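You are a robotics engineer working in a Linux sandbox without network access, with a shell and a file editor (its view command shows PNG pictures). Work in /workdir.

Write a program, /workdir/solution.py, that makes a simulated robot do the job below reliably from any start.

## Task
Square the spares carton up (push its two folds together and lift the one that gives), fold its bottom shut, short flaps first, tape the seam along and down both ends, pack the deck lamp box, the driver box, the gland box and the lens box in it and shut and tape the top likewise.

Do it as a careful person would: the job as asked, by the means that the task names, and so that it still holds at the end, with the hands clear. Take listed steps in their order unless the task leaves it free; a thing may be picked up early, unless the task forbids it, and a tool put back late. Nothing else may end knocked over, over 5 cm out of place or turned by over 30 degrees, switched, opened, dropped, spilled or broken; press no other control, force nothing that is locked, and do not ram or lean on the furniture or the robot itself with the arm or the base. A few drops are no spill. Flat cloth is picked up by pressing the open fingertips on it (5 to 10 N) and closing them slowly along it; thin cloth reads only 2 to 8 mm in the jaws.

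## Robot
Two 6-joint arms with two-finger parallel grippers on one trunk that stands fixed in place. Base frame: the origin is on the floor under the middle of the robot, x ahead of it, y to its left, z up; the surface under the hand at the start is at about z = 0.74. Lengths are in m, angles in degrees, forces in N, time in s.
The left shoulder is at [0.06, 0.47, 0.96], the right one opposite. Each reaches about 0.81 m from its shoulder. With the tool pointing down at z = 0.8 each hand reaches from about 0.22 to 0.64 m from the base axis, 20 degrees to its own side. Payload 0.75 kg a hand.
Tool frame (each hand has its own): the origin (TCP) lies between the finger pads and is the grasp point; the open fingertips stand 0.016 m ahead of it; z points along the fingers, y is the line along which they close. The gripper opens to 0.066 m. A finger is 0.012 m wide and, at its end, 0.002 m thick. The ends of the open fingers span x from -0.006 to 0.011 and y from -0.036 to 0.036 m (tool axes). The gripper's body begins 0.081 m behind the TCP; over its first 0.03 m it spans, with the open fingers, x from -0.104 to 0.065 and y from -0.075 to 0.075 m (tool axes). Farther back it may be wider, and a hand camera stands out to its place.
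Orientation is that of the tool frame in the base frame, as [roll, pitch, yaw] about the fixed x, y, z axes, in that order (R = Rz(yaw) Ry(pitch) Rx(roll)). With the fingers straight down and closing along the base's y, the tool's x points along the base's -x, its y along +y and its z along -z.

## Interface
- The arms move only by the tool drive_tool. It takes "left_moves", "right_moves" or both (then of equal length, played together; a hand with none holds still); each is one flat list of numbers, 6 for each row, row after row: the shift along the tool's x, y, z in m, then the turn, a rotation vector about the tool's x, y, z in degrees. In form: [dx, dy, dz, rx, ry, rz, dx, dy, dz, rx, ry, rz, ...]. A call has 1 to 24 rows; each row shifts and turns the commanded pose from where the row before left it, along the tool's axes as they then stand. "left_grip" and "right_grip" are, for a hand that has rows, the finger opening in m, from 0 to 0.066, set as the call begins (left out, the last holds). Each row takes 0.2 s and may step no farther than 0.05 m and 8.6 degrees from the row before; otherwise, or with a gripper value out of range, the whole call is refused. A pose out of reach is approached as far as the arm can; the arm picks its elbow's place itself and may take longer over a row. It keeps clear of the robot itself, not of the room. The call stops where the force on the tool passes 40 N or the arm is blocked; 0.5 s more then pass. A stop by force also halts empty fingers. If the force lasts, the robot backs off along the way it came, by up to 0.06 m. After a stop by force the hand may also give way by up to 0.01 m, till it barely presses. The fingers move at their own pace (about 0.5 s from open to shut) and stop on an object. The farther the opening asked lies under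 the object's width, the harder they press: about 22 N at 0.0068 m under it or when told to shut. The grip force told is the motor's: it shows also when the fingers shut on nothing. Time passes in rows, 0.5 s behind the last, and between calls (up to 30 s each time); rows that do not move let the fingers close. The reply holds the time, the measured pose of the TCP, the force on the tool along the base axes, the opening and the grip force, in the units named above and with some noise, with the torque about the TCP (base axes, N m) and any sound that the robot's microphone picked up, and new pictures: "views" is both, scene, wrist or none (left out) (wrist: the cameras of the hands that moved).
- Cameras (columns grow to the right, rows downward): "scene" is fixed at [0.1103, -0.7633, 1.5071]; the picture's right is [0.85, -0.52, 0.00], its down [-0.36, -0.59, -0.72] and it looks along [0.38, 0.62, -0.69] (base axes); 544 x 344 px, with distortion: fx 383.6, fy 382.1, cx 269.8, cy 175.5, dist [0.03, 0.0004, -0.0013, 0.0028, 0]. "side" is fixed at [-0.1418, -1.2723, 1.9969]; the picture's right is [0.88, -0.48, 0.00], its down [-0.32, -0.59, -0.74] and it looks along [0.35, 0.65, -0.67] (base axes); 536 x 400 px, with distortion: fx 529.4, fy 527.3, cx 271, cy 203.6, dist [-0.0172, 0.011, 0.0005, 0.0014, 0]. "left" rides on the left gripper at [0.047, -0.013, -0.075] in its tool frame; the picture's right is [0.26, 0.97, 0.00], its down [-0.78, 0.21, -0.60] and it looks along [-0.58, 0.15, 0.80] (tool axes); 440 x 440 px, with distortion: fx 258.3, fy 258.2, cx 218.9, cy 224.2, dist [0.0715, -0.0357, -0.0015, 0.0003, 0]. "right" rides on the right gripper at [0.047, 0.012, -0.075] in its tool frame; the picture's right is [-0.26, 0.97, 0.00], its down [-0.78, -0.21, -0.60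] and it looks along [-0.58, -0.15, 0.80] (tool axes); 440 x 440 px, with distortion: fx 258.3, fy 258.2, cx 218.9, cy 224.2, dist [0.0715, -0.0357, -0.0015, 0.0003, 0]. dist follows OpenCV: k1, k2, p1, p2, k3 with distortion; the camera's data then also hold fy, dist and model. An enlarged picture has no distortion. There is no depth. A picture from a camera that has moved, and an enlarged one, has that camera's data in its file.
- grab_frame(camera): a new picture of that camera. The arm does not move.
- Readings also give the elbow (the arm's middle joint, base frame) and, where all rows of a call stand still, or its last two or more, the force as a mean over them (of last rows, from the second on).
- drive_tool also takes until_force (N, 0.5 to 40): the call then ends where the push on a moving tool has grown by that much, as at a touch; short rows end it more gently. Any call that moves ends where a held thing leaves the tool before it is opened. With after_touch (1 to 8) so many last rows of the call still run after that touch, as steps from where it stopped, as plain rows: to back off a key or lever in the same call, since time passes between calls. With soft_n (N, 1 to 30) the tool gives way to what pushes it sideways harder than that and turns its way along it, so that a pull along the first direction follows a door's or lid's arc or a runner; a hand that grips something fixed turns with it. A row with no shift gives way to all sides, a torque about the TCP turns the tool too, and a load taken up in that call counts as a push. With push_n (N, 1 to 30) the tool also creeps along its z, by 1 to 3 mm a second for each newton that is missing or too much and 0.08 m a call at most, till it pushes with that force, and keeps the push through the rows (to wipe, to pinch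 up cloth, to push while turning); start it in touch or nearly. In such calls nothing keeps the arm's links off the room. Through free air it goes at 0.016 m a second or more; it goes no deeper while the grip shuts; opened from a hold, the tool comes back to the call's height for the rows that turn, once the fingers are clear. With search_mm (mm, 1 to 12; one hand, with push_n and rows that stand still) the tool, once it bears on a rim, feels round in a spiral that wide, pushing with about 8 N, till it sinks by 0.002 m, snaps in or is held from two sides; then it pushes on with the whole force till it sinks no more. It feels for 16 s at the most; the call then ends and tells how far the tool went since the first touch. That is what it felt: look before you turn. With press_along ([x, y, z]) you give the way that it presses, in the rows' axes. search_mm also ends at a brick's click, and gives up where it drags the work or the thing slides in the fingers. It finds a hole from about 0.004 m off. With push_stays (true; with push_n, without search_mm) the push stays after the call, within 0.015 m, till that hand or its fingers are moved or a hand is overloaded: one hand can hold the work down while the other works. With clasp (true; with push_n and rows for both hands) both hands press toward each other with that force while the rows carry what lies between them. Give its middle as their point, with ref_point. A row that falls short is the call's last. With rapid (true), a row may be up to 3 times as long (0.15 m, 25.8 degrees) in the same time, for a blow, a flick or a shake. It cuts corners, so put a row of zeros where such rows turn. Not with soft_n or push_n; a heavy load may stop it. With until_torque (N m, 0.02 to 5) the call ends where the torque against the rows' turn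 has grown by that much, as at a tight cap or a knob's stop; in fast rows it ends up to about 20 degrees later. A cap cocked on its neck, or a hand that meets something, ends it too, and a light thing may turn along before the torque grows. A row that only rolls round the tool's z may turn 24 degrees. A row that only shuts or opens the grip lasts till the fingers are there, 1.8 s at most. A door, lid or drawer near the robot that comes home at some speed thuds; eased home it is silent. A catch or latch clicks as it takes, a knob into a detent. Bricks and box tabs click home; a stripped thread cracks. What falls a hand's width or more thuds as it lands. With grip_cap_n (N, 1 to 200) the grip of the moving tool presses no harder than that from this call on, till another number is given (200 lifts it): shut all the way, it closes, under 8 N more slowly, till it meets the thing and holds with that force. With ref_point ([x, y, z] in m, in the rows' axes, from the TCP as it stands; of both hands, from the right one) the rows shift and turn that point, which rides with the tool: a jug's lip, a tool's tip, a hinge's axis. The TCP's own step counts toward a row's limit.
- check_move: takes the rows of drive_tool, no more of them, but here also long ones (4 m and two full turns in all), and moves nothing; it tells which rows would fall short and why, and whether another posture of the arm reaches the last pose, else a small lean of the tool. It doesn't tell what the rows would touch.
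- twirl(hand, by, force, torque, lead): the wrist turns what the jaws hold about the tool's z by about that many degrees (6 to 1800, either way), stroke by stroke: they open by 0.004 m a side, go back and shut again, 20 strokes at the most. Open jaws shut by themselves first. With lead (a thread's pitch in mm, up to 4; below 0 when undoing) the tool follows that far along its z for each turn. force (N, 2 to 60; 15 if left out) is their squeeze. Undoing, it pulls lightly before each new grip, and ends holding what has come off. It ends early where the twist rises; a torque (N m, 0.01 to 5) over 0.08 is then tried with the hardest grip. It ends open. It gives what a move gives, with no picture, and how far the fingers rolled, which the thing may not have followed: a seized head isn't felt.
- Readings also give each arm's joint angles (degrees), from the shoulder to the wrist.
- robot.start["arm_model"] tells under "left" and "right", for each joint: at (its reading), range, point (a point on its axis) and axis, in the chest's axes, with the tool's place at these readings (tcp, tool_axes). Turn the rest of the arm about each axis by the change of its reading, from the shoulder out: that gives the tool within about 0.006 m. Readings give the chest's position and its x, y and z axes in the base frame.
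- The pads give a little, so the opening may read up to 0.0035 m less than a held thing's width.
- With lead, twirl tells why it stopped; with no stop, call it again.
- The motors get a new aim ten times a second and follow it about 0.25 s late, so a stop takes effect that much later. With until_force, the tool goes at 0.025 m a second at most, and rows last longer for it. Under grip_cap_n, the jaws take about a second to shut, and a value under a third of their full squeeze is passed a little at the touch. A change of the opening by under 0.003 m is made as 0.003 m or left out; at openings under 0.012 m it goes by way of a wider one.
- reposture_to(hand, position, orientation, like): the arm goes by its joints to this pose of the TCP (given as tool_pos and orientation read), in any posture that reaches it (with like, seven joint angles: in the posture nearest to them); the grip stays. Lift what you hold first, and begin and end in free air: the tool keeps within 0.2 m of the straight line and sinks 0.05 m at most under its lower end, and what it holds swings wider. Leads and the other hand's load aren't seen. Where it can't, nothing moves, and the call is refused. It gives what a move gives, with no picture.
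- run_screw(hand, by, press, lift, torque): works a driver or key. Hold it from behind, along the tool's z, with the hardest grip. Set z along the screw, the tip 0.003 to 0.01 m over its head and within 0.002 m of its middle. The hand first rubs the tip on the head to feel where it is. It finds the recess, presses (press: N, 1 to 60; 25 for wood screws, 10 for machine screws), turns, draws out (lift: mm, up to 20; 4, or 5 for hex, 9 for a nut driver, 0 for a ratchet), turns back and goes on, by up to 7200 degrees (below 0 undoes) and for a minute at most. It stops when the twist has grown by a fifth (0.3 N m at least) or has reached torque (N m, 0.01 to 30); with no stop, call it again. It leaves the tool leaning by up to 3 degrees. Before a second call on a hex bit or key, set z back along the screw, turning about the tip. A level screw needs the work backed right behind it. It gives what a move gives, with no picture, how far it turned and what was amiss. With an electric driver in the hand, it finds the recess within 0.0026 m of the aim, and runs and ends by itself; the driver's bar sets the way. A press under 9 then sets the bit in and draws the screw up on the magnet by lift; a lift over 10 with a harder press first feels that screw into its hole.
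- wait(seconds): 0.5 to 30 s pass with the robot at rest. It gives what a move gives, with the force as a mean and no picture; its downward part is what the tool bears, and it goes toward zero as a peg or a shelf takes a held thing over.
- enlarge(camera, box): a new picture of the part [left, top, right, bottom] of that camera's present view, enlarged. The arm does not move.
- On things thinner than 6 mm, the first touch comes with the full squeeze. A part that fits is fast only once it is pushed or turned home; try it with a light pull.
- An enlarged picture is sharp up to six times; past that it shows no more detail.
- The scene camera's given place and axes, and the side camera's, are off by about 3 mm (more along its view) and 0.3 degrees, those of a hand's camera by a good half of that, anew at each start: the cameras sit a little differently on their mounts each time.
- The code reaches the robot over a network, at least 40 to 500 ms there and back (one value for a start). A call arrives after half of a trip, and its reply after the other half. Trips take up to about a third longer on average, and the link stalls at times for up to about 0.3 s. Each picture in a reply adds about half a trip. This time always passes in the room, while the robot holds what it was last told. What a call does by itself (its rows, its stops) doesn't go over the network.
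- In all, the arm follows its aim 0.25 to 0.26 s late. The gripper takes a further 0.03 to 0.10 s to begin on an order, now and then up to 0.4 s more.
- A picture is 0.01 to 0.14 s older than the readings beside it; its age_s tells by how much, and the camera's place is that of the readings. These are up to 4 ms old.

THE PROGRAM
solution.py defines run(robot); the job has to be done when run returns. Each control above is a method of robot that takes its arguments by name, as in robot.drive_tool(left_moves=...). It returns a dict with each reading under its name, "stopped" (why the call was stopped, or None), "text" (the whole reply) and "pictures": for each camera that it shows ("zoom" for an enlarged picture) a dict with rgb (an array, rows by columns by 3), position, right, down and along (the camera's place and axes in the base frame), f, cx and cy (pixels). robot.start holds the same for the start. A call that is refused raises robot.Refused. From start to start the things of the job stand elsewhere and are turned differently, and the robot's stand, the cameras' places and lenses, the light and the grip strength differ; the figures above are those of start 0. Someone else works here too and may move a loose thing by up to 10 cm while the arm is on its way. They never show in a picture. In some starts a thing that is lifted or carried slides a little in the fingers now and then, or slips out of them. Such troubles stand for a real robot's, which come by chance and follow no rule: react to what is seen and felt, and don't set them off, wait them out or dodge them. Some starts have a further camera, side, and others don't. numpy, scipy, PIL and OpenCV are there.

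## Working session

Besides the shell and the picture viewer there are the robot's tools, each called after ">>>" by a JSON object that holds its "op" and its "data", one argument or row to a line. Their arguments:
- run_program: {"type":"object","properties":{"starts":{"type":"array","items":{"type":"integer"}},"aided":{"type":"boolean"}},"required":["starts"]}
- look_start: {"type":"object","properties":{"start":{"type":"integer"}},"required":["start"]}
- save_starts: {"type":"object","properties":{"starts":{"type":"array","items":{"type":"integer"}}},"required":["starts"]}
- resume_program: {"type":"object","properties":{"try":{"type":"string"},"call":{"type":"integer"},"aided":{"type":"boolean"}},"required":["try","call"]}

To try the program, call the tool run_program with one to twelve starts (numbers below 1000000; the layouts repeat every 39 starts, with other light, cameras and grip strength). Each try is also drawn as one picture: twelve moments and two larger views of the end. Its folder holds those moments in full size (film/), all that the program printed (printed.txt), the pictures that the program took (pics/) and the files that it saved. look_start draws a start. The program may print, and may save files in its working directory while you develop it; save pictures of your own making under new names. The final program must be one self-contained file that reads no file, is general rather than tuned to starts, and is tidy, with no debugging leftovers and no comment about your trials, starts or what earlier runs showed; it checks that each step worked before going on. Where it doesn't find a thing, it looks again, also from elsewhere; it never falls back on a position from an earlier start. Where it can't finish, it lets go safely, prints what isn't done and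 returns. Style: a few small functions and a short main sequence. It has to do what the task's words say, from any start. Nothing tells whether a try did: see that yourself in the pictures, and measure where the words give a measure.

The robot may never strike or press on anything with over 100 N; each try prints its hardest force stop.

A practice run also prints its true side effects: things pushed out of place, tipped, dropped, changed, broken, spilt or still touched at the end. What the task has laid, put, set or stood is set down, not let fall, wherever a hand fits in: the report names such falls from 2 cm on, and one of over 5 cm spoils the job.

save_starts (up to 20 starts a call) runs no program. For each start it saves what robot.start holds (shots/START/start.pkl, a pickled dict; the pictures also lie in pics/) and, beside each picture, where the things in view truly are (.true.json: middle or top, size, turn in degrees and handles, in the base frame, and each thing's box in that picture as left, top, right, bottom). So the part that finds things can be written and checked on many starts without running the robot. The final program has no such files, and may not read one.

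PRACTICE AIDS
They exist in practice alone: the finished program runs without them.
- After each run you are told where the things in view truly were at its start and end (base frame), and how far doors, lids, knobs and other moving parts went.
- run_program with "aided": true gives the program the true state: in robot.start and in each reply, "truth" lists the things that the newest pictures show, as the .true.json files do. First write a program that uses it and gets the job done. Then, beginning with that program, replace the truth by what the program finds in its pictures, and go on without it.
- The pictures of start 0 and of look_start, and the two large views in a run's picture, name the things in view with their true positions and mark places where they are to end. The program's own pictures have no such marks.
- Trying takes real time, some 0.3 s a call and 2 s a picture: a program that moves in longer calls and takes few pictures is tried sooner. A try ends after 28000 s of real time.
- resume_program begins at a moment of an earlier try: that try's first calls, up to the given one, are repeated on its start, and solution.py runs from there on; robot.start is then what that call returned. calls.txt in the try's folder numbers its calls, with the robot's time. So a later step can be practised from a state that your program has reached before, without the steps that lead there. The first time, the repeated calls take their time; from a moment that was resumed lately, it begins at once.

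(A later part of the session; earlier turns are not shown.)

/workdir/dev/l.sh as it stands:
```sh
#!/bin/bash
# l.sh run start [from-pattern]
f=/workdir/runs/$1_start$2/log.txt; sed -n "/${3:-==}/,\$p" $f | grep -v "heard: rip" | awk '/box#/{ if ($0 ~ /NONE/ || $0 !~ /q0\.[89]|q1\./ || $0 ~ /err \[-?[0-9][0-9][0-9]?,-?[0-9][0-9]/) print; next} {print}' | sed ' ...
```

```bash
cd /workdir; cat dev/find.py; cat dev/aid.py; cat /tmp/inj.py; cat /tmp/h.py
```

```text
# ------------------------------------------------------------------- finding

RED, ORANGE, BLUE, GREEN = (1.15, 1.0, 0.18), (1.5, -0.45, 0.45), (-1.05, 0, 0.25), (-0.5, -1.05, 0.2)
TAPE, ROLL = (1.5, -0.45, 0.35), (1.5, -0.2, 0.45)
COLOURS = {"lens box": RED, "deck lamp box": BLUE, "gland box": ORANGE, "driver box": GREEN}


def patches(view, image, height, size, low, high):
    """Middles of the strongest patches of about that size on a level."""
    seen, places = plan([view], [image], height, 0.005, low, high)
    seen = ndimage.gaussian_filter(np.nan_to_num(seen), size / 0.015, mode="constant")
    peaks = (seen == ndimage.maximum_filter(seen, 15)) & (seen > 0.015)
    return places[peaks][np.argsort(-seen[peaks])[:3], :2]


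def surroundings(last, low, high):
    """Where to search: around the place where a thing was last seen, if there is one."""
    return (low, high) if last is None else (last[:2] - 0.15, last[:2] + 0.15)


def face_points(face, count):
    one, other = np.meshgrid(*[np.linspace(0.03, 0.97, count)] * 2)
    return face[0] + one.reshape(-1, 1) * (face[1] - face[0]) + other.reshape(-1, 1) * (face[3] - face[0])


def best_fit(views, images, model, guesses, spread, spans=SPANS, enough=0.88):
    """Values and quality of the best of the fits from several guesses."""
    best = (None, -1)
    for guess in guesses:
        best = max(best, fit([copy.copy(view) for view in views], images, model, guess, spread, spans), key=lambda f: f[1])
        if best[1] > enough:
            break
    return best


def glimpses(name, view, last=None):
    """Places on the table at which the box's colour shows."""
    return patches(view, view.colour(*COLOURS[name]), BOXES[name][2], 0.06, *surroundings(last, (0.15, -0.35), (0.76, 0.42)))


def spot_box(name, view, last=None):
    """Place and turn of a box on the table, if the view shows it."""
    size, colours = BOXES[name], {other: view.colour(*colour) for other, colour in COLOURS.items()}
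    others = ndimage.binary_opening(np.argmax([np.full_like(view.tint, 0.5), colours[name], *colours.values()], 0) > 1)

    def model(place):
        return block(vec(*place[:2], TABLE + size[2] / 2), spin(Z * place[2]), size)

    for near in glimpses(name, view, last):
        things, scale = view.thing(near), view.lens[0, 0] / norm(view.eye - vec(*near, TABLE)) / 1000
        image = np.where(ndimage.binary_dilation(others, iterations=2), 0, things)
        seen, places = plan([view], [image], size[2] * 0.7, 0.003, near - 0.07, near + 0.07)
        seen[np.linalg.norm(places[..., :2] - near, axis=2) > 0.066] = 0
        rough = find_patch(seen, places, size[:2] + 0.008, range(0, 180, 15))
        guesses = [rough + (0, 0, turn) for turn in (0, 90, 45)] + [vec(*near, rough[2])]
        place, quality = best_fit([view], [image], model, guesses if last is None else [*guesses, last],
                                  vec(0.02, 0.02, 30), [int(mm * scale) + 3 for mm in (16, 10, 6, 3, 2)])
        top = face_points(model(place)[-1], 16)
        if quality > 0.6 and np.isfinite(view.sample(things, 1.1 * top - 0.1 * top.mean(0))).mean() > (0.93 if last is None else 0.7):
            shares = {other: np.nanmean(view.sample(colour, top)) for other, colour in colours.items()}
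            if max(shares, key=shares.get) == name and np.mean(view.sample(view.tint, top) < 0.22) > 0.25:
                return place
    return None


def spot_gun(view, last=None):
    """Place and turn of the tape gun on the table, if the view shows it."""
    def model(place):
        return gun_model(vec(*place[:2], GUN_HEIGHT), spin(Z * place[2]))

    colours = np.maximum(view.colour(*RED), view.colour(*ORANGE))
    for near in patches(view, colours, 0.04, 0.1, *surroundings(last, (0.18, -0.9), (0.72, -0.3))):
        image, scale = view.thing(near, 0.3), view.lens[0, 0] / norm(view.eye - vec(*near, TABLE)) / 1000

        def handle(yaw):
            points = vec(*near, TABLE + 0.04) + np.linspace((-0.18, -0.027, 0), (-0.075, -0.027, 0), 12) @ spin(Z * yaw).T
            return np.nansum(view.sample(colours + 0.3 * image, points))

        yaw = max(range(-180, 180, 4), key=handle)
        guess = vec(*near, yaw) - spin(Z * yaw) @ vec(0.034, 0.0095, 0)
        guesses = [guess + (0, 0, turn) for turn in (0, 8, -8)]
        place, quality = best_fit([view], [image], model, guesses if last is None else [last, *guesses],
                                  vec(0.02, 0.02, 15), [int(mm * scale) + 3 for mm in (25, 14, 8, 4, 2)], 0.7)
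        if quality > (0.68 if last is None else 0.5):
            return place
    return None


def open_fingers(rig, *hands):
    if any(rig.width(hand) < OPEN - 0.005 for hand in hands):
        rig.grip(**{hand: OPEN for hand in hands})


def look_at(rig, target, distance, **directions):
    """Views of the target by the named hands, each along its azimuth and elevation."""
    rig.travel(**{hand: [nearest_viewing_pose(hand, target, *direction, distance)] for hand, direction in directions.items()})
    open_fingers(rig, *directions)
    return [rig.look(hand) for hand in directions]


def views_from_both_sides(rig, target):
    for az, el, distance in ((58, 50, 0.43), (42, 60, 0.46), (70, 45, 0.46)):
        try:
            views = look_at(rig, target, distance, left=(-az, el), right=(az, el))
        except Failed:
            rig.go_home(*HANDS)
        else:
            yield views


def find_table_edge(rig):
    """How far ahead the table begins."""
    for y, az in ((0.15, -50), (0.25, -20), (0.1, -75)):
        view, = look_at(rig, vec(0.36, y, TABLE), 0.48, left=(az, 62))
        seen, places = plan([view], [view.tint], 0, 0.004, (0.11, 0.12), (0.4, 0.38))
        rise = np.convolve(np.median(np.nan_to_num(seen), 0), np.repeat((0.2, -0.2), 5), "valid")
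        if rise.max() > 0.12:
            return places[0, rise.argmax() + 5, 0] - 0.002
    raise Failed("the table's edge wasn't found")


def find_boxes(rig, names, carton=None):
    """Places of the named boxes. Where a colour shows but no whole box, that spot is looked at from other sides."""
    sights = [(0.38, 0.15, -50), (0.42, 0.25, -80), (0.48, 0.05, -60), (0.44, 0.25, -15), (0.3, 0.05, -70),
              (0.42, -0.08, -75), (0.54, 0.2, -35)]
    boxes, sights, hints = {}, sights[1:] + sights[:1] if carton else sights, {}
    while sights and len(boxes) < len(names):
        x, y, az = next((spots for name, spots in hints.items() if spots and name not in boxes), sights).pop(0)
        view, = look_at(rig, vec(x, y, TABLE), 0.48, left=(az, 62))
        if carton:
            view.hide(view.covered(carton.model()))
        for name in set(names) - set(boxes):
            if (place := spot_box(name, view)) is not None:
                boxes[name] = place
            elif name not in hints and len(spots := glimpses(name, view)):
                hints[name] = [(*spots[0], az) for az in (-85, -120, -45)]
    return boxes


def gun_views(rig):
    """Views of the table to the right of the carton."""
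    for x, y, az in ((0.42, -0.6, -10), (0.44, -0.36, 25), (0.4, -0.7, -35), (0.3, -0.5, 0), (0.58, -0.5, 0)):
        yield look_at(rig, vec(x, y, TABLE), 0.44, right=(az, 64))[0]


def find_gun(rig):
    """Place and turn of the tape gun, if it lies on its side plate."""
    return next((place for place in map(spot_gun, gun_views(rig)) if place is not None), None)


def carved(views, colour, places):
    """Which places have the colour in all the views that show them, and in two at least."""
    values = np.array([view.sample(view.unless_robot(view.colour(*colour)), places) for view in views])
    return ~(values < 0.5).any(0) & ((values >= 0.5).sum(0) > 1)


def spot_handle(views, near):
    """The middle and the axes of the gun's handle, the first toward the roll, however the gun lies."""
    def axes(values):
        return spin(Z * values[3]) @ spin(-Y * values[4]) @ spin(X * values[5])

    places = vec(*near, TABLE) + np.moveaxis(np.mgrid[-0.22:0.22:0.005, -0.22:0.22:0.005, -0.02:0.3:0.005], 0, -1)
    labels, roll = ndimage.label(carved(views, RED, places))[0], places[carved(views, ROLL, places)]
    for label in np.flatnonzero(np.bincount(labels.ravel()) > 200)[1:]:
        points = places[labels == label]
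        spreads, ways = zip(*[np.linalg.eigh(np.cov((points * kept).T)) for kept in ((1, 1, 1), (1, 1, 0))])
        if spreads[0][2] < 0.025 ** 2:
            continue
        values, quality = best_fit(
            views, [view.unless_robot(view.colour(*RED)) for view in views],
            lambda values: block(values[:3], axes(values), (0.129, 0.022, 0.034)),
            [vec(*points.mean(0), azimuth(way[:, 2]), np.degrees(np.arcsin(way[2, 2])), turn) for way in ways for turn in (0, 90)],
            vec(0.01, 0.01, 0.01, 10, 15, 15), (14, 8, 5, 4))
        ahead, behind = (np.sum(np.linalg.norm(roll - values[:3] - far * axes(values)[:, 0], axis=1) < 0.08) for far in (0.12, -0.12))
        if quality > 0.7 and max(ahead, behind) > 30:
            return values[:3], axes(values) @ spin(Z * 180 * (behind > ahead))
    return None


def find_handle(rig):
    for view in gun_views(rig):
        for near in patches(view, view.colour(*RED), 0.04, 0.06, (0.15, -0.95), (0.8, 0)):
            target = vec(*near, TABLE + 0.04)
            out = azimuth(target - SHOULDER["right"])
            with suppress(Failed):
                views = [look_at(rig, target, 0.46, right=(out + turn, el))[0] for turn, el in ((-50, 55), (0, 82), (50, 55))]
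                if handle := spot_handle(views, near):
                    return handle
    raise Failed("the tape gun wasn't found")


def see_held_gun(rig, carton):
    """The right tool's pose on the gun that it holds, as the left camera shows it."""
    def grasp(values):
        return GUN_GRASP[0] + values[:3], aim(0, 95 + values[3], 180)

    def model(values):
        (point, axes), (at, turn) = rig.at("right"), grasp(values)
        return gun_model(point - axes @ turn.T @ at, axes @ turn.T)

    for turn, el in ((0, 35), (-12, 45), (8, 28)):
        view, = look_at(rig, rig.at("right")[0] - 0.04 * Z, 0.45, left=(carton.az + 180 + turn, el))
        image = view.unless_robot(np.maximum(view.colour(*RED), view.colour(*TAPE)))
        values, quality = best_fit([view], [image], model, [vec(-0.003, 0, 0, el) for el in (3, -8, 13, -20, -33)],
                                   vec(0.005, 0.001, 0.005, 15), (11, 8, 5, 4), 0.55)
        if quality > 0.33 and abs(values[0]) < 0.018:
            return grasp(values)
    raise Failed("the tape gun wasn't seen in the hand")


def off_seam(view, carton, roller):
    """How far aside of the seam the view shows the tape on the roller, whose place is roughly known."""
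    def band(image, points, half, margin, reach):
        steps = np.arange(-reach - half - margin, reach + half + margin + 1) / 1000
        profile = np.nanmean(view.sample(image, points[:, None] + steps[:, None] * carton.across), 0)
        scores = np.convolve(profile, np.pad(np.full(2 * half + 1, 1 / (2 * half + 1)), margin, constant_values=-0.5 / margin), "valid")
        return (scores.argmax() - reach) / 1000, scores.max()

    seam, dark = band(-np.log(view.rgb[..., 0]), np.linspace(*[carton.at(along, 0, carton.rim + 0.002) for along in (-0.06, 0)], 12), 1, 4, 14)
    brown = np.clip(view.tint / 0.3 - 0.8, 0, 1) * (np.abs(view.hue + 0.2) < 0.6)
    tape, clear = band(brown, roller + np.outer(np.linspace(0, 0.04, 20), Z), 24, 8, 36)
    view.scores = seam, dark, tape, clear  # DEV
    if not clear > 0.25:
        raise Failed("the tape gun's roller wasn't seen")
    return (roller - carton.at(0, 0, 0)) @ carton.across + tape - seam * (dark > 0.25)


def see_flat(rig, flat):
    for views in views_from_both_sides(rig, flat.at(-0.075, 0, 0.05)):
        place, quality = best_fit(views, [view.card() for view in views], flat_model,
                                  [flat.place - (0, 0, 90), spot_flat(views)], vec(0.03, 0.03, 10))
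        if quality > 0.75:
            return Carton(LYING, *place + (0, 0, 90), -90)
    raise Failed("the flat carton wasn't found")


def see_carton(rig, *expected):
    """The carton as it is, given what it may be like, the likeliest first. Its flaps are freed last."""
    def fitted(guess):
        def model(values):
            return Carton(guess.stance, *values).model()

        spread = vec(0.03, 0.03, 10, 12 if guess.stance == LYING else 2, 0.3, 0.3, 0.3, 0.3)
        values, _ = best_fit(views, images, model, [vec(*place, guess.shear, *guess.flaps) for place in (guess.place, rough)],
                             spread, SPANS[:-1], 0.75)
        values, quality = best_fit(views, images, model, [values], vec(*spread[:4], 6, 6, 12, 12), SPANS[-3:])
        return Carton(guess.stance, *values), quality

    for views in views_from_both_sides(rig, expected[0].at(0, 0, 0.1)):
        images = [view.card() for view in views]
        rough = find_patch(*plan(views, images, 0.08, 0.01), (0.25, 0.19), np.arange(-40, 41, 10) + expected[0].az)
        carton, quality = max(enumerate(map(fitted, expected)), key=lambda f: f[1][1] - 0.03 * f[0])[1]
        if quality > 0.65:
            return carton
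    raise Failed("the carton wasn't found")


def boxes_inside(rig, carton):
    """The boxes whose colours show inside the open carton."""
    floor = face_points(panel(carton.at(-0.09, -0.06, 0.035), 0.18 * carton.along, 0.12 * carton.across), 40)
    found = set()
    for az, el in ((-60, 88), (-20, 82), (-80, 80)):
        view, = look_at(rig, carton.at(0, 0, 0.03), 0.44, left=(az, el))
        shares = {name: np.nanmean(view.sample(view.colour(*colour), floor)) for name, colour in COLOURS.items()}
        rig.shares = shares  # DEV
        found |= {name for name, share in shares.items() if share > 0.012}
        if len(found) == len(BOXES):
            break
    return found


def is_taped(rig, carton):
    """Whether tape lies along the shut seam and down both ends."""
    def share(views, places):
        def looks(view, across):
            points = np.array([carton.at(along, across, carton.rim + height) for along, height in places])
            return np.array([view.sample(layer, points) for layer in (view.tint, np.log(view.rgb[..., 0]))])

        change = [looks(view, 0) - (looks(view, 0.05) + looks(view, -0.05)) / 2 for view in views]
        return np.mean(np.any([(np.abs(tint) > 0.18) | (light > 0.13) for tint, light in change], 0))

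    carton = carton.folded(88, 90, 90)
    views = look_at(rig, carton.at(0, 0, carton.rim), 0.44, left=(carton.az - 180, 45), right=(carton.az - 10, 45))
    fit(views, [view.card() for view in views], lambda place: carton.toward(place, 1).model(), carton.place, vec(0.003, 0.003, 1))
    shares = [share(views, [(along, 0.002) for along in np.linspace(-0.1, 0.1, 21)])]
    shares += [share([view], [(END[view.hand] * 0.115, -depth) for depth in np.linspace(0.008, 0.034, 8)]) for view in views]
    rig.shares = shares  # DEV
    return min(shares) > 0.8
def true_carton(b,stance):
    l,r=vec(*b.T['left wall']['centre']),vec(*b.T['right wall']['centre'])
    return Carton(stance,*(l+r)[:2]/2,azimuth(l-r))
def gun_truth(b,G0):
    t=b.T['red tape gun']; c=vec(*t['centre']); hp=vec(*t['handles'][0])
    mk=lambda w: G0@spin(Y*w[1])@spin(vec(w[0],0,w[2]))
    def res(w):
        G=mk(w)
        return np.r_[(c+G@vec(-0.0935,-0.017,0)-hp)/0.0007,(np.degrees(np.arccos(np.clip(G[2,2],-1,1)))-t['tilt'])/0.4,wrap(azimuth(G[:,0])-t['yaw'])*np.hypot(*G[:2,0])/0.4,w/(1.5,60,3)]
    return c,mk(least_squares(res,np.ones(3)).x)
Q=[0]; RIG=[None]
def wrapf(name):
    def deco(g):
        f=globals()[name]
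        globals()[name]=lambda *a,**k:g(f,*a,**k); globals()[name].__name__=name
    return deco
def safe(f):
    try: return f()
    except Exception as e: return ''
@wrapf('best_fit')
def _(f,*a,**k):
    r=f(*a,**k); Q[0]=r[1]; return r
@wrapf('spot_box')
def _(f,n,v,*a):
    p=f(n,v,*a); b=RIG[0]; t=b.T.get(n)
    log('  box#%d'%b.n,n[:4],'hover' if a and a[0] is not None else '',*(('NONE',t and t['centre']) if p is None else (mm(p[:2]),'%.0f'%p[2],'q%.2f'%Q[0],safe(lambda:'err %s %.0f t%d'%(mm(p[:2]-t['centre'][:2]),wrap(p[2]-t['yaw']-(90 if n=='gland box' else 0),90 if 'lamp' in n else 180),t['tilt'])))))
    return p
@wrapf('spot_gun')
def _(f,v,*a):
    p=f(v,*a); b=RIG[0]; t=b.T.get('red tape gun')
    log('  gun#%d'%b.n,'hover' if a and a[0] is not None else '',*(('NONE q%.2f'%Q[0],t and t['centre']) if p is None else (mm(p[:2]),'%.0f'%p[2],'q%.2f'%Q[0],safe(lambda:'err %s %.0f'%(mm(p[:2]-t['centre'][:2]),wrap(p[2]-t['yaw']))))))
    if p is None and a and t and LENIENT: return vec(*t['centre'][:2],t['yaw'])
    return p
def tell_grip(g): z=g[1][:,2]; return '%s el%.0f'%(mm(g[0]),np.degrees(np.arctan2(-z[2],z[0])))
@wrapf('see_held_gun')
def _(f,b,c):
    try: g=f(b,c)
    except Failed:
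        if not LENIENT: raise
        g=None
    if 'red tape gun' not in b.T: log('  held#%d'%b.n,tell_grip(g),'q%.2f'%Q[0]); return g
    p,R=b.at('right'); cc,G=gun_truth(b,R@GUN_GRASP[1].T); t=(G.T@(p-cc),G.T@R); rol=lambda g:R@g[1].T@(ROLLER-g[0])
    log('  held#%d'%b.n,g and tell_grip(g),'q%.2f'%Q[0],'true',tell_grip(t),g and mm(np.array([c.along,c.across,Z])@(rol(g)-rol(t))),'w%.1f'%(b.width('right')*1e3))
    return t if LENIENT and (g is None or norm(rol(g)-rol(t))>0.015) else g
@wrapf('see_flat')
def _(f,b,c):
    c=f(b,c); t=b.T.get('spares carton')
    log('  flat#%d'%b.n,mm(c.place[:2]),'%.1f'%c.az,'q%.2f'%Q[0],safe(lambda:'err %s %.1f'%(mm(c.place[:2]-t['centre'][:2]),wrap(c.az-t['yaw']-180)))); return c
@wrapf('see_carton')
def _(f,b,*e):
    c=f(b,*e); t=safe(lambda:true_carton(b,c.stance))
    log('  carton#%d'%b.n,c.stance,mm(c.place[:2]),'%.1f'%c.az,np.round(c.flaps if c.stance%2 else c.shear).astype(int),'q%.2f'%Q[0],t and 'err %s %.1f'%(mm(c.place[:2]-t.place[:2]),c.az-t.az),state(dict(truth=b.T.values())).split(' c[')[0]); return c
@wrapf('is_taped')
def _(f,b,c):
    r=f(b,c); log('  taped#%d'%b.n,r,np.round(b.shares,2)); return r
def true_roller(b,c):
    cc,G=gun_truth(b,b.at('right')[1]@GUN_GRASP[1].T); t=true_carton(b,c.stance)
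    return np.array([t.along,t.across,Z])@(cc+G@ROLLER-t.at(0,0,t.rim+0.002)),np.degrees(np.arcsin(G[2,2]))
@wrapf('off_seam')
def _(f,v,c,p):
    b=RIG[0]; r=None; b.mem['roller']=p; pickle.dump((c.stance,c.place,p),open('roller%03d.pkl'%b.n,'wb'))
    try: r=f(v,c,p); return r
    finally: log('  off#%d'%b.n,r and round(r*1e3),'seam %.0f/%.2f tape %.0f/%.2f'%tuple(vec(*v.scores)*(1e3,1,1e3,1)),safe(lambda:'true %s %.0f'%(mm(true_roller(b,c)[0]),true_roller(b,c)[1])))
@wrapf('tried')
def _(f,b,step,*a):
    log(' >#%d t%.0f'%(b.n,b.reading['t']),getattr(step,'__name__','carry'),*[x for x in a if isinstance(x,str)]); return f(b,step,*a)
@wrapf('clear_hands')
def _(f,b): log('  CLEAR',sys.exc_info()[1]); return f(b)
@wrapf('tape_second_end')
def _(f,b,r):
    f(b,r); log('  ends',b.heard[-40:])
_nudge=Roller.nudge
def _n2(s,along=0.0,height=0.0):
    r=_nudge(s,along,height); NUD.append('%.0f/%.0f%s%s'%(s.row[0]*1e3,s.row[1]*1e3,'r' if r else '',' w%.1f'%(s.rig.width('right')*1e3) if s.rig.width('right')>0.0223 else '')); return r
Roller.nudge=_n2; NUD=[]
@wrapf('return_gun')
def _(f,b): log('  nudges',', '.join(NUD),'| across',*ACR); NUD.clear(); ACR.clear(); return f(b)
_go=Roller.go; ACR=[]
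def _g2(s,*a,**k):
    r=_go(s,*a,**k); x=safe(lambda:'%.0f'%(true_roller(s.rig,s.carton)[0][1]*1e3))
    if not ACR or ACR[-1]!=x: ACR.append(x)
    return r
Roller.go=_g2
LENIENT=False
def cur(b): return Carton(*b.mem['c'])
def keep(b,c): b.mem['c']=(c.stance,*c.place,c.shear,*c.flaps)
def s_cal(b):
    p=calibrate(b); t=b.T.get('spares carton'); keep(b,Carton(LYING,*p+(0,0,90),-90))
    log('  flat',mm(p[:2]),safe(lambda:'err %s %.1f'%(mm(p[:2]-t['centre'][:2]),p[2]-t['yaw']-90)))
def PL(b): return Places(b.mem['edge'])
def s_park(b): b.mem['edge']=find_table_edge(b); log('  edge %.3f'%b.mem['edge']); park_boxes(b,PL(b))
def stage(f,*a):
    def s(b): keep(b,f(b,cur(b),*[getattr(PL(b),n) if n else PL(b) for n in a]))
    s.__name__=f.__name__; return s
@wrapf('boxes_inside')
def _(f,b,c):
    r=f(b,c); log('  inside#%d'%b.n,len(r),np.round(list(b.shares.values()),3)); return r
def s_packed(b):
    c=true_carton(b,UPRIGHT)
    for m in BOXES:
        d=vec(*b.T[m]['centre'])-c.at(0,0,0); log('   ',m[:4],mm((d@c.along,d@c.across,d[2])),round(wrap(b.T[m]['yaw']-c.az,90)),b.T[m]['tilt'])
ALL=[s_cal,s_park,stage(open_up,'squaring'),stage(turn_over,'bottom_up'),stage(bring,'taping'),stage(fold_shut,'taping'),stage(tape,'taping'),
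     stage(turn_over,'on_side','upright'),stage(bring,'packing'),stage(pack_boxes,''),lambda b:safe(lambda:s_packed(b)),stage(bring,'taping'),stage(fold_shut,'taping'),stage(tape,'taping')]
def gun_state(b): t=b.T['red tape gun']; return '%s y%d t%d h%s'%(mm(t['centre']),t['yaw'],t['tilt'],mm(t['handles'][0]))
@wrapf('spot_handle')
def _(f,vs,near):
    r=f(vs,near); b=RIG[0]; pickle.dump(near,open('near%03d.pkl'%b.n,'wb'))
    log('  handle#%d'%b.n,mm(near),r and '%s %s zz%.2f q%.2f'%(mm(r[0]),r[1][:,0].round(2),r[1][2,2],Q[0]),r and safe(lambda:'err %s'%mm(r[0]-0.0045*r[1][:,0]-b.T['red tape gun']['handles'][0])),safe(lambda:gun_state(b))); return r
@wrapf('fetch_gun')
def _(f,b,h):
    try: return f(b,h)
    finally: log('  fetched#%d'%b.n,safe(lambda:gun_state(b)))
def s_inj1(b):
    c=cur(b); tried(b,fold_short_flaps,c); c=see_carton(b,c.folded(88,0,0),c.folded(0,0,0)); g=PL(b).taping+(0.045,0.02,-8); log('  goal',mm(g[:2]),g[2],'back',mm(PL(b).taping[:2]),PL(b).taping[2])
    tried(b,slide_by_corners,c,g); keep(b,see_carton(b,Carton(c.stance,*g,0,*c.flaps),c))
def s_inj2(b):
    c=cur(b); g=PL(b).taping+(0.06,0.03,8); log('  goal',mm(g[:2]),g[2])
    tried(b,slide_by_corners,c,g); keep(b,bring(b,see_carton(b,Carton(c.stance,*g,0,*c.flaps),c),PL(b).taping,1.6))
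_pack=pack; CNT=[0]
def pack(rig,name,place,carton):
    if name=='gland box' and CNT[0]<2: CNT[0]+=1; return None
    return _pack(rig,name,place,carton)
def run(robot): stages(robot,*ALL[:5],s_inj1,*ALL[5:13],s_inj2,ALL[13])
import sys,pickle,numpy as np
exec(open('/workdir/dev/lab.py').read())
H=pickle.load(open('/workdir/runs/'+sys.argv[1]+'/hist.pkl','rb'))
a,b=int(sys.argv[2]),int(sys.argv[3]); I=lambda v,s=1:str(np.round(np.array(v)*s).astype(int).tolist()).replace(' ','')
last=None
for e in H:
    if a<=e['n']<=b and e['n']!=last:
        last=e['n']; o=[]
        for h in e['used']:
            A=e['arms'][h]; p=corrected(h,e['q'][h],A['errors'],(np.array(e[h]),np.eye(3)))[0]
            o.append('%s%s e%s F%s'%(h[0].upper(),I(p,1e3),I(p-A['goal'][0],1e3),I(e['F'][h][:3])))
        for n in sys.argv[4:]:
            for k,t in e['T'].items():
                if k.startswith(n): o.append('%s%s%s'%(''.join(w[0] for w in k.split()),I(t['centre'],1e3),' %.0f'%t['now'] if 'now' in t else ' y%d t%d'%(t['yaw'],t['tilt'])))
        print(e['n'],'%.0f'%e['t'],*o)
```

```bash
cd /workdir; dev/l.sh 094 1046 | tail -45; echo ------; dev/l.sh 094 1048 | tail -45
```

```text
  gun#337  [583,-508] 32 q0.90 err [-2,11] 1
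  carton#341 1 [391,-139] 132.3 [86 85 90 90] q0.87 err [5,3] 0.6 | bbf 90 fbf 90 lbf 90 rbf 93 rw 88
  taped#344 True [1. 1. 1.]
== turn_over after call 344 t 630.8
 >#344 t631 tumble
   ! swing off [  -0.   -1.    2.  179.  214. -180.]
   ! leeway right -4.143475757899324
   ! #347 right hand out of reach, approached as far as the arm can: row 4 (row 4: joint 6 at its end (1 is at the shoulder); short by 0.03 m and 3.0 degrees)
  CLEAR a move was cut short (out of reach)
   ! leeway right -4.320741366003034
   ! leeway right -3.4786837967211
  carton#356 1 [393,-143] 132.6 [85 84 90 90] q0.84 err [7,-2] 0.8 | bbf 90 fbf 90 lbf 90 rbf 93 rw 88
 >#356 t656 tumble
   ! swing off [  -0.   -1.    2.  179.  216. -180.]
   ! leeway right -4.889260401274015
   ! #359 right hand out of reach, approached as far as the arm can: row 4 (row 4: joint 6 at its end (1 is at the shoulder); short by 0.029 m and 3.0 degrees)
  CLEAR a move was cut short (out of reach)
   ! leeway right -4.320741366003034
   ! leeway right -3.4914099280531445
  carton#368 1 [393,-143] 132.6 [85 84 90 90] q0.83 err [7,-2] 0.8 | bbf 90 fbf 90 lbf 90 rbf 93 rw 88
 >#368 t682 tumble
   ! swing off [  -0.   -1.    2.  180.  216. -181.]
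   ! leeway right -4.889447993074313
   ! #371 right hand out of reach, approached as far as the arm can: row 4 (row 4: joint 6 at its end (1 is at the shoulder); short by 0.028 m and 3.0 degrees)
  CLEAR a move was cut short (out of reach)
   ! leeway right -4.320741366003034
   ! leeway right -3.4129823098161864
  carton#380 1 [393,-143] 132.5 [85 84 90 90] q0.83 err [7,-2] 0.8 | bbf 90 fbf 90 lbf 90 rbf 93 rw 88
 >#380 t708 tumble
   ! swing off [  -0.   -1.    2.  180.  216. -180.]
   ! leeway right -4.8306540020885365
   ! #383 right hand out of reach, approached as far as the arm can: row 4 (row 4: joint 6 at its end (1 is at the shoulder); short by 0.029 m and 3.0 degrees)
  CLEAR a move was cut short (out of reach)
   ! leeway right -4.320741366003034
   ! leeway right -3.4384373431320228
  carton#392 1 [393,-143] 132.5 [85 84 90 90] q0.84 err [7,-2] 0.8 | bbf 90 fbf 90 lbf 90 rbf 93 rw 88
 >#392 t734 tumble
   ! swing off [  -0.   -1.    2.  179.  216. -180.]
   ! leeway right -4.848274964686013
   ! #395 right hand out of reach, approached as far as the arm can: row 4 (row 4: joint 6 at its end (1 is at the shoulder); short by 0.029 m and 3.0 degrees)
  CLEAR a move was cut short (out of reach)
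   ! leeway right -4.320741366003034
   ! leeway right -3.443569346283965
  carton#404 1 [393,-143] 132.5 [85 84 90 90] q0.83 err [7,-2] 0.8 | bbf 90 fbf 90 lbf 90 rbf 93 rw 88
s turn_over <run_path>.Failed: the carton couldn't be turned over 
------
== turn_over after call 136 t 245.6
 >#136 t246 tumble
  carton#149 1 [356,-49] 90.1 [ 5  1 -2 -1] q0.55 err [6,1] 0.6 | rw 88
== bring after call 149 t 279.7
 >#149 t280 slide
  carton#158 1 [327,-146] 115.1 [ 4  2 -1  0] q0.90 err [5,-2] 0.3 | rw 89
== s_inj1 after call 158 t 298.7
 >#158 t299 fold_short_flaps
  carton#171 1 [328,-148] 115.1 [88 88 -4 -1] q0.81 err [5,-2] 0.3 | lbf 88 rbf 93 rw 89
  goal [372,-121] 106.98 back [327,-141] 114.98
 >#171 t332 slide_by_corners
  carton#178 1 [376,-125] 108.8 [88 88 -4  0] q0.88 err [5,-2] 0.5 | lbf 88 rbf 93 rw 87
== fold_shut after call 178 t 347.7
 >#178 t348 slide_by_corners
  carton#185 1 [334,-143] 116.2 [88 88 -3 -1] q0.93 err [6,-2] 0.4 | lbf 88 rbf 93 rw 87
 >#185 t363 fold_long_flap right
  carton#207 1 [339,-140] 116.1 [88 88 -1 50] q0.86 err [6,0] 0.6 | fbf 53 lbf 89 rbf 93 rw 87
 >#207 t408 fold_long_flap left
  carton#232 1 [343,-133] 120.1 [86 88 51 51] q0.74 err [6,0] 0.5 | bbf 53 btf 2 fbf 53 lbf 89 rbf 93 rw 88
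 >#232 t452 slide_by_corners
  carton#239 1 [332,-141] 116.4 [86 88 50 50] q0.93 err [5,-1] 0.4 | bbf 53 btf 2 fbf 53 lbf 89 rbf 93 rw 87
== tape after call 239 t 466.7
  gun#241  [469,-580] -10 q0.91 err [-1,-5] 1
 >#241 t471 take_gun
  gun#243 hover [473,-578] -11 q0.73 err [3,-3] 0
   ! leeway right 1.2620536796099202
   ! leeway right 1.0275541668457606
   ! leeway right 1.0275541668457606
   ! leeway right 1.0275541668457606
   ! leeway right 1.6165465617154098
 >#248 t488 lay_tape
  held#254 [-44,-18,-4] el93 q0.57 true [-43,-16,-8] el93 [-2,3,-2] w21.9
  off#261 4 seam -2/0.32 tape 1/0.80 true [-171,3,37] 0
  off#271 12 seam -2/0.34 tape 9/0.77 true [-102,12,19] -3
  off#273 0 seam -2/0.33 tape -3/0.76 true [-99,-1,18] 1
  ends heard: snap
  nudges -127/-46, -124/-46, -121/-46, -118/-46, -115/-46r, -99/7r, -99/-1, 100/-13r w24.0, 94/-13 w24.6, 88/-13 w25.4 | across 3 4 5 7 12 -1 1 0 1 2 1 -3 -6 -7 5
  CLEAR the right arm can't get to a place
   ! leeway left -360
  nudges  | across
   ! leeway left -360
  nudges  | across
   ! leeway left -360
  nudges  | across
lay_tape <lambda> _ return_gun reposture swing swing swing swing swing swing swing swing swing swing <run_path>.Failed: the right arm can't get to a place  During handling of the above exception, another exception occurred:  Trace
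```

```bash
cd /workdir; cat dev/dbg.py; cat dev/lab.py | head -40; tail -5 runs/094_start1048/log.txt | cut -c1-1500; tail -42 runs/094_start1048/calls.txt | cut -c1-330
```

```text
# ---- DEV
import glob, json, pickle, copy, os, sys, traceback
np.set_printoptions(precision=3,suppress=True,linewidth=170)
_log=open('log.txt','w')
def log(*a):
    _log.write(' '.join(str(x) for x in a)+'\n'); _log.flush()
def truth(r):
    return {t['name'].replace('spares carton ',''):t for t in r.get('truth',[])}
def state(r):
    T=truth(r); o=[]
    for k,v in sorted(T.items()):
        if 'now' in v and abs(v['now'])>2 and k!='back wall' and not (k=='left wall' and 'right wall' in T): o.append('%s %.0f'%(''.join(w[0] for w in k.split()),v['now']))
    c=T.get('spares carton')
    return '| '+' '.join(o)+(' c%s y%d t%d'%(str(c['centre']).replace(' ',''),c['yaw'],c['tilt']) if c else '')
def mm(v): return str(np.round(np.array(v)*1e3).astype(int).tolist()).replace(' ','')
class Dev(Rig):
    quiet=True; tag=''
    def __init__(s,robot):
        super().__init__(robot); s.hist=[]; s.T={}; s.mem={}; s.n=0; s.used=[]
        r=s.reading
        if r['t']>0:
            best=None
            for f in sorted(glob.glob('../*/hist.pkl'))[::-1][:60]:
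                for e in pickle.load(open(f,'rb')):
                    d=abs(e['t']-r['t'])*0.01+sum(np.abs(np.array(r[h+'_tool_pos'])-e[h]).sum() for h in HANDS)
                    if best is None or d<=best[0]+1e-9 and (f==best[2] or d<best[0]-1e-9): best=(d,e,f)
            e=best[1]; log('resumed %.4f'%best[0],best[2],'call',e['n']); s.mem=e['mem']; s.T=e['T']; s.n=e['n']
            for h in HANDS: s.arms[h].__dict__.update(e['arms'][h])
        s.note()
    def note(s):
        r=s.reading; s.T.update(truth(r))
        s.hist.append(copy.deepcopy(dict(t=r['t'],n=s.n,left=r['left_tool_pos'],right=r['right_tool_pos'],used=s.used,q={h:np.delete(r[h+'_joint angles'],2) for h in HANDS},F={h:r[h+'_ft_force']+r[h+'_ft_torque'] for h in HANDS},arms={h:s.arms[h].__dict__ for h in HANDS},mem=s.mem,T=s.T)))
    def flush(s): pickle.dump(s.hist,open('hist.pkl','wb'))
    def call(s,name,**k):
        try: r=super().call(name,**k)
        except s.robot.Refused as e: 'no way' in str(e) or log('   ! refused',str(e)[:160]); raise
        s.n+=1; s.T.update(truth(r))
        for l in r['text'].split('\n'):
            if 'reach' in l or 'sound' in l or 'hear' in l and l.replace('rip','').replace('snap','').strip(' ,')!='heard:': log('   ! #%d'%s.n,l[:150])
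        if name=='wait': s.note()
        return r
    def tell(s,hands,what=''):
        r=s.reading; s.used=list(hands); s.note()
        if not s.quiet or r['stopped']: log('#%d%s'%(s.n,what),*['%s%s e%s F%s%s'%(h[0].upper(),mm(s.at(h)[0]),mm(s.at(h)[0]-s.goal(h)[0]),mm(s.force(h)/1e3),'' if s.width(h)>0.065 else ' w%.0f'%(s.width(h)*1e3)) for h in hands],(r['stopped'] or '')[:170],state(r))
    def move(s,**k):
        for h in HANDS:
            if h in k:
                m=leeway(h,[s.goal(h)]+(k[h] if isinstance(k[h],list) else [k[h]]),s.arms[h].q)
                if m<2: log('   ! leeway',h,m)
        try: super().move(**k)
        finally: s.tell([h for h in HANDS if h in k])
    def swing(s,hand,q):
        try: super().swing(hand,q)
        finally:
            if s.hist[-1]['n']!=s.n: s.tell([hand],' jump')
        d=joints_in(s.reading,hand)+s.arms[hand].errors[:6]-q
        if np.abs(d).max()>5: log('   ! swing off',d.round())
    def look(s,camera):
        r=s.robot.grab_frame(camera=camera); s.T.update(truth(r)); s.n+=1
        v=q=None
        if camera in HANDS: q=joints_in(s.reading,camera); v=View(r['pictures'][camera],camera,q,s.arms[camera].casts); v.correct(s.arms[camera].errors)
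        pickle.dump(dict(cam=camera,pic=r['pictures'][camera],q=q,errors=None if q is None else s.arms[camera].errors,T=s.T,n=s.n,mem=s.mem,tag=s.tag,hands={h:s.at(h) for h in HANDS}),open('look%03d.pkl'%s.n,'wb'))
        return v
    def sv(s,n,r,c='zoom'):
        p=r['pictures'][c]
        cv2.imwrite(n+'.png', p['rgb'][:,:,::-1])
        json.dump({k:(v.tolist() if hasattr(v,'tolist') else v) for k,v in p.items() if k!='rgb'},open(n+'.json','w'))
    def snap(s,n,cam):
        r=s.robot.grab_frame(camera=cam); s.n+=1; s.sv(n,r,cam); s.T.update(truth(r)); return r
    def zoom(s,n,cam,P,half=0.2):
        c=s.mem.get(cam) if cam in ('scene','side') else None
        if c is None:
            c=s.robot.grab_frame(camera=cam)['pictures'][cam]; s.n+=1
            if cam in ('scene','side'): s.mem[cam]={**c,'rgb':np.zeros(c['rgb'].shape[:2]+(0,))}
        d=np.array(P,float)-c['position']; z=d@c['along']
        u,v=c['cx']+c['f']*(d@c['right'])/z, c['cy']+c['f']*(d@c['down'])/z
        H,W=c['rgb'].shape[:2]; half=min(half*c['f']/norm(d),W/2); hh=half*H/W
        u=min(max(u,half),W-half); v=min(max(v,hh),H-hh)
        r=s.robot.enlarge(camera=cam,box=[int(u-half),int(v-hh),int(u+half),int(v+hh)]); s.n+=1; s.sv(n,r); s.T.update(truth(r)); return r
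def stages(robot,*fs):
    b=RIG[0]=Dev(robot)
    try:
        for f in fs:
            b.tag=f.__name__; log('==',f.__name__,'after call',b.n,'t',b.reading['t']); f(b); b.note(); b.flush()
    except Exception: log(*[l.strip()[:110] for l in traceback.format_exc().split('\n') if l[:4]!='    '][2:])
    b.flush()
import sys,pickle,json,glob
exec(open('/workdir/dev/core.py').read()); exec(open('/workdir/dev/sight.py').read()); exec(open('/workdir/dev/survey.py').read()); sys.path.insert(0,'/workdir/dev'); from lay import things
np.set_printoptions(precision=3,suppress=True,linewidth=170)
def draw(view,panels,col=(0,255,0),im=None):
    if im is None: im=np.clip(view.rgb[:,:,::-1],0,255).astype(np.uint8).copy()
    u,v=view.pixels(edge_points(panels,40)[0])
    for a,b in zip(u,v):
        if 0<=a<im.shape[1]-1 and 0<=b<im.shape[0]-1: im[int(round(b)),int(round(a))]=col
    return im
def sheet(ims,cols,sc=1,f='/workdir/pics/t.png'):
    ims=[cv2.resize(i,None,fx=sc,fy=sc,interpolation=cv2.INTER_AREA) for i in ims]
    H=max(i.shape[0] for i in ims);W=max(i.shape[1] for i in ims)
    ims=[cv2.copyMakeBorder(i,0,H-i.shape[0],0,W-i.shape[1],0) for i in ims]
    while len(ims)%cols: ims.append(ims[0]*0)
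    cv2.imwrite(f,np.vstack([np.hstack(ims[i:i+cols]) for i in range(0,len(ims),cols)]))
for _f in ('things','find'): exec(open('/workdir/dev/%s.py'%_f).read())
def look(run,n):
    d=pickle.load(open('/workdir/runs/%s/look%03d.pkl'%(run,n),'rb')); v=None
    if d['q'] is not None: v=View(d['pic'],d['cam'],d['q'],casts(run,d['cam'])); v.correct(d['errors'])
    return v,d
def mm(v): return str(np.round(np.array(v)*1e3).astype(int).tolist()).replace(' ','')
def logged(pat,runs='0[7-9]*'):
    import re
    for f in sorted(glob.glob('/workdir/runs/%s/log.txt'%runs)):
        for l in open(f):
            m=re.search(pat+r'#(\d+)',l)
            if m: yield f.split('/')[-2],int(m.group(1)),l.strip()

_C={}
def casts(run,h):
    if (run,h) not in _C:
        c=_C[run,h]=[]
        for f in sorted(glob.glob('/workdir/runs/%s/look*.pkl'%run))[:16]:
            d=pickle.load(open(f,'rb'))
            if d['cam']==h: View(d['pic'],h,d['q'],c)
    return list(_C[run,h])
   ! leeway left -360
  nudges  | across
   ! leeway left -360
  nudges  | across
File "solution.py", line 1492, in lay_tape File "solution.py", line 1881, in <lambda> File "solution.py", line 1943, in _ File "solution.py", line 1413, in return_gun File "solution.py", line 375, in reposture File "solution.py", line 1833, in swing File "solution.py", line 366, in swing File "solution.py", line 1833, in swing File "solution.py", line 366, in swing File "solution.py", line 1833, in swing File "solution.py", line 366, in swing File "solution.py", line 1833, in swing File "solution.py", line 366, in swing File "solution.py", line 1833, in swing File "solution.py", line 364, in swing <run_path>.Failed: the right arm can't get to a place  During handling of the above exception, another exception occurred:  Traceback (most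 recent call last): File "solution.py", line 1864, in stages File "solution.py", line 1959, in s File "solution.py", line 1735, in tape File "solution.py", line 1881, in <lambda> File "solution.py", line 1932, in _ File "solution.py", line 1626, in tried File "solution.py", line 1881, in <lambda> File "solution.py", line 1934, in _ File "solution.py", line 1617, in clear_hands <run_path>.Failed: what a hand holds couldn't be put back 
257 505.4 s drive_tool
258 506.4 s drive_tool
259 509.8 s drive_tool
260 510.8 s drive_tool
261 511.1 s grab_frame
262 514.5 s drive_tool
263 515.9 s drive_tool
264 516.9 s drive_tool
265 518.1 s drive_tool
266 519.1 s drive_tool
267 520.2 s drive_tool
268 525.9 s drive_tool
269 530.3 s drive_tool
270 531.3 s drive_tool
271 531.6 s grab_frame
272 532.9 s drive_tool
273 533.1 s grab_frame
274 534.5 s drive_tool
275 535.7 s drive_tool
276 538.0 s drive_tool
277 541.4 s drive_tool
278 543.2 s drive_tool
279 546.0 s drive_tool
280 548.7 s drive_tool
281 554.3 s drive_tool
282 559.9 s drive_tool
283 561.5 s drive_tool
284 563.0 s drive_tool
285 564.0 s drive_tool
286 565.6 s drive_tool
287 571.2 s drive_tool
288 572.6 s drive_tool
289 578.4 s drive_tool
290 581.4 s drive_tool
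291 584.1 s reposture_to
292 585.7 s reposture_to
293 587.7 s reposture_to
294 589.3 s reposture_to
295 590.7 s reposture_to
296 592.6 s drive_tool
297 594.3 s drive_tool
298 596.2 s drive_tool
```

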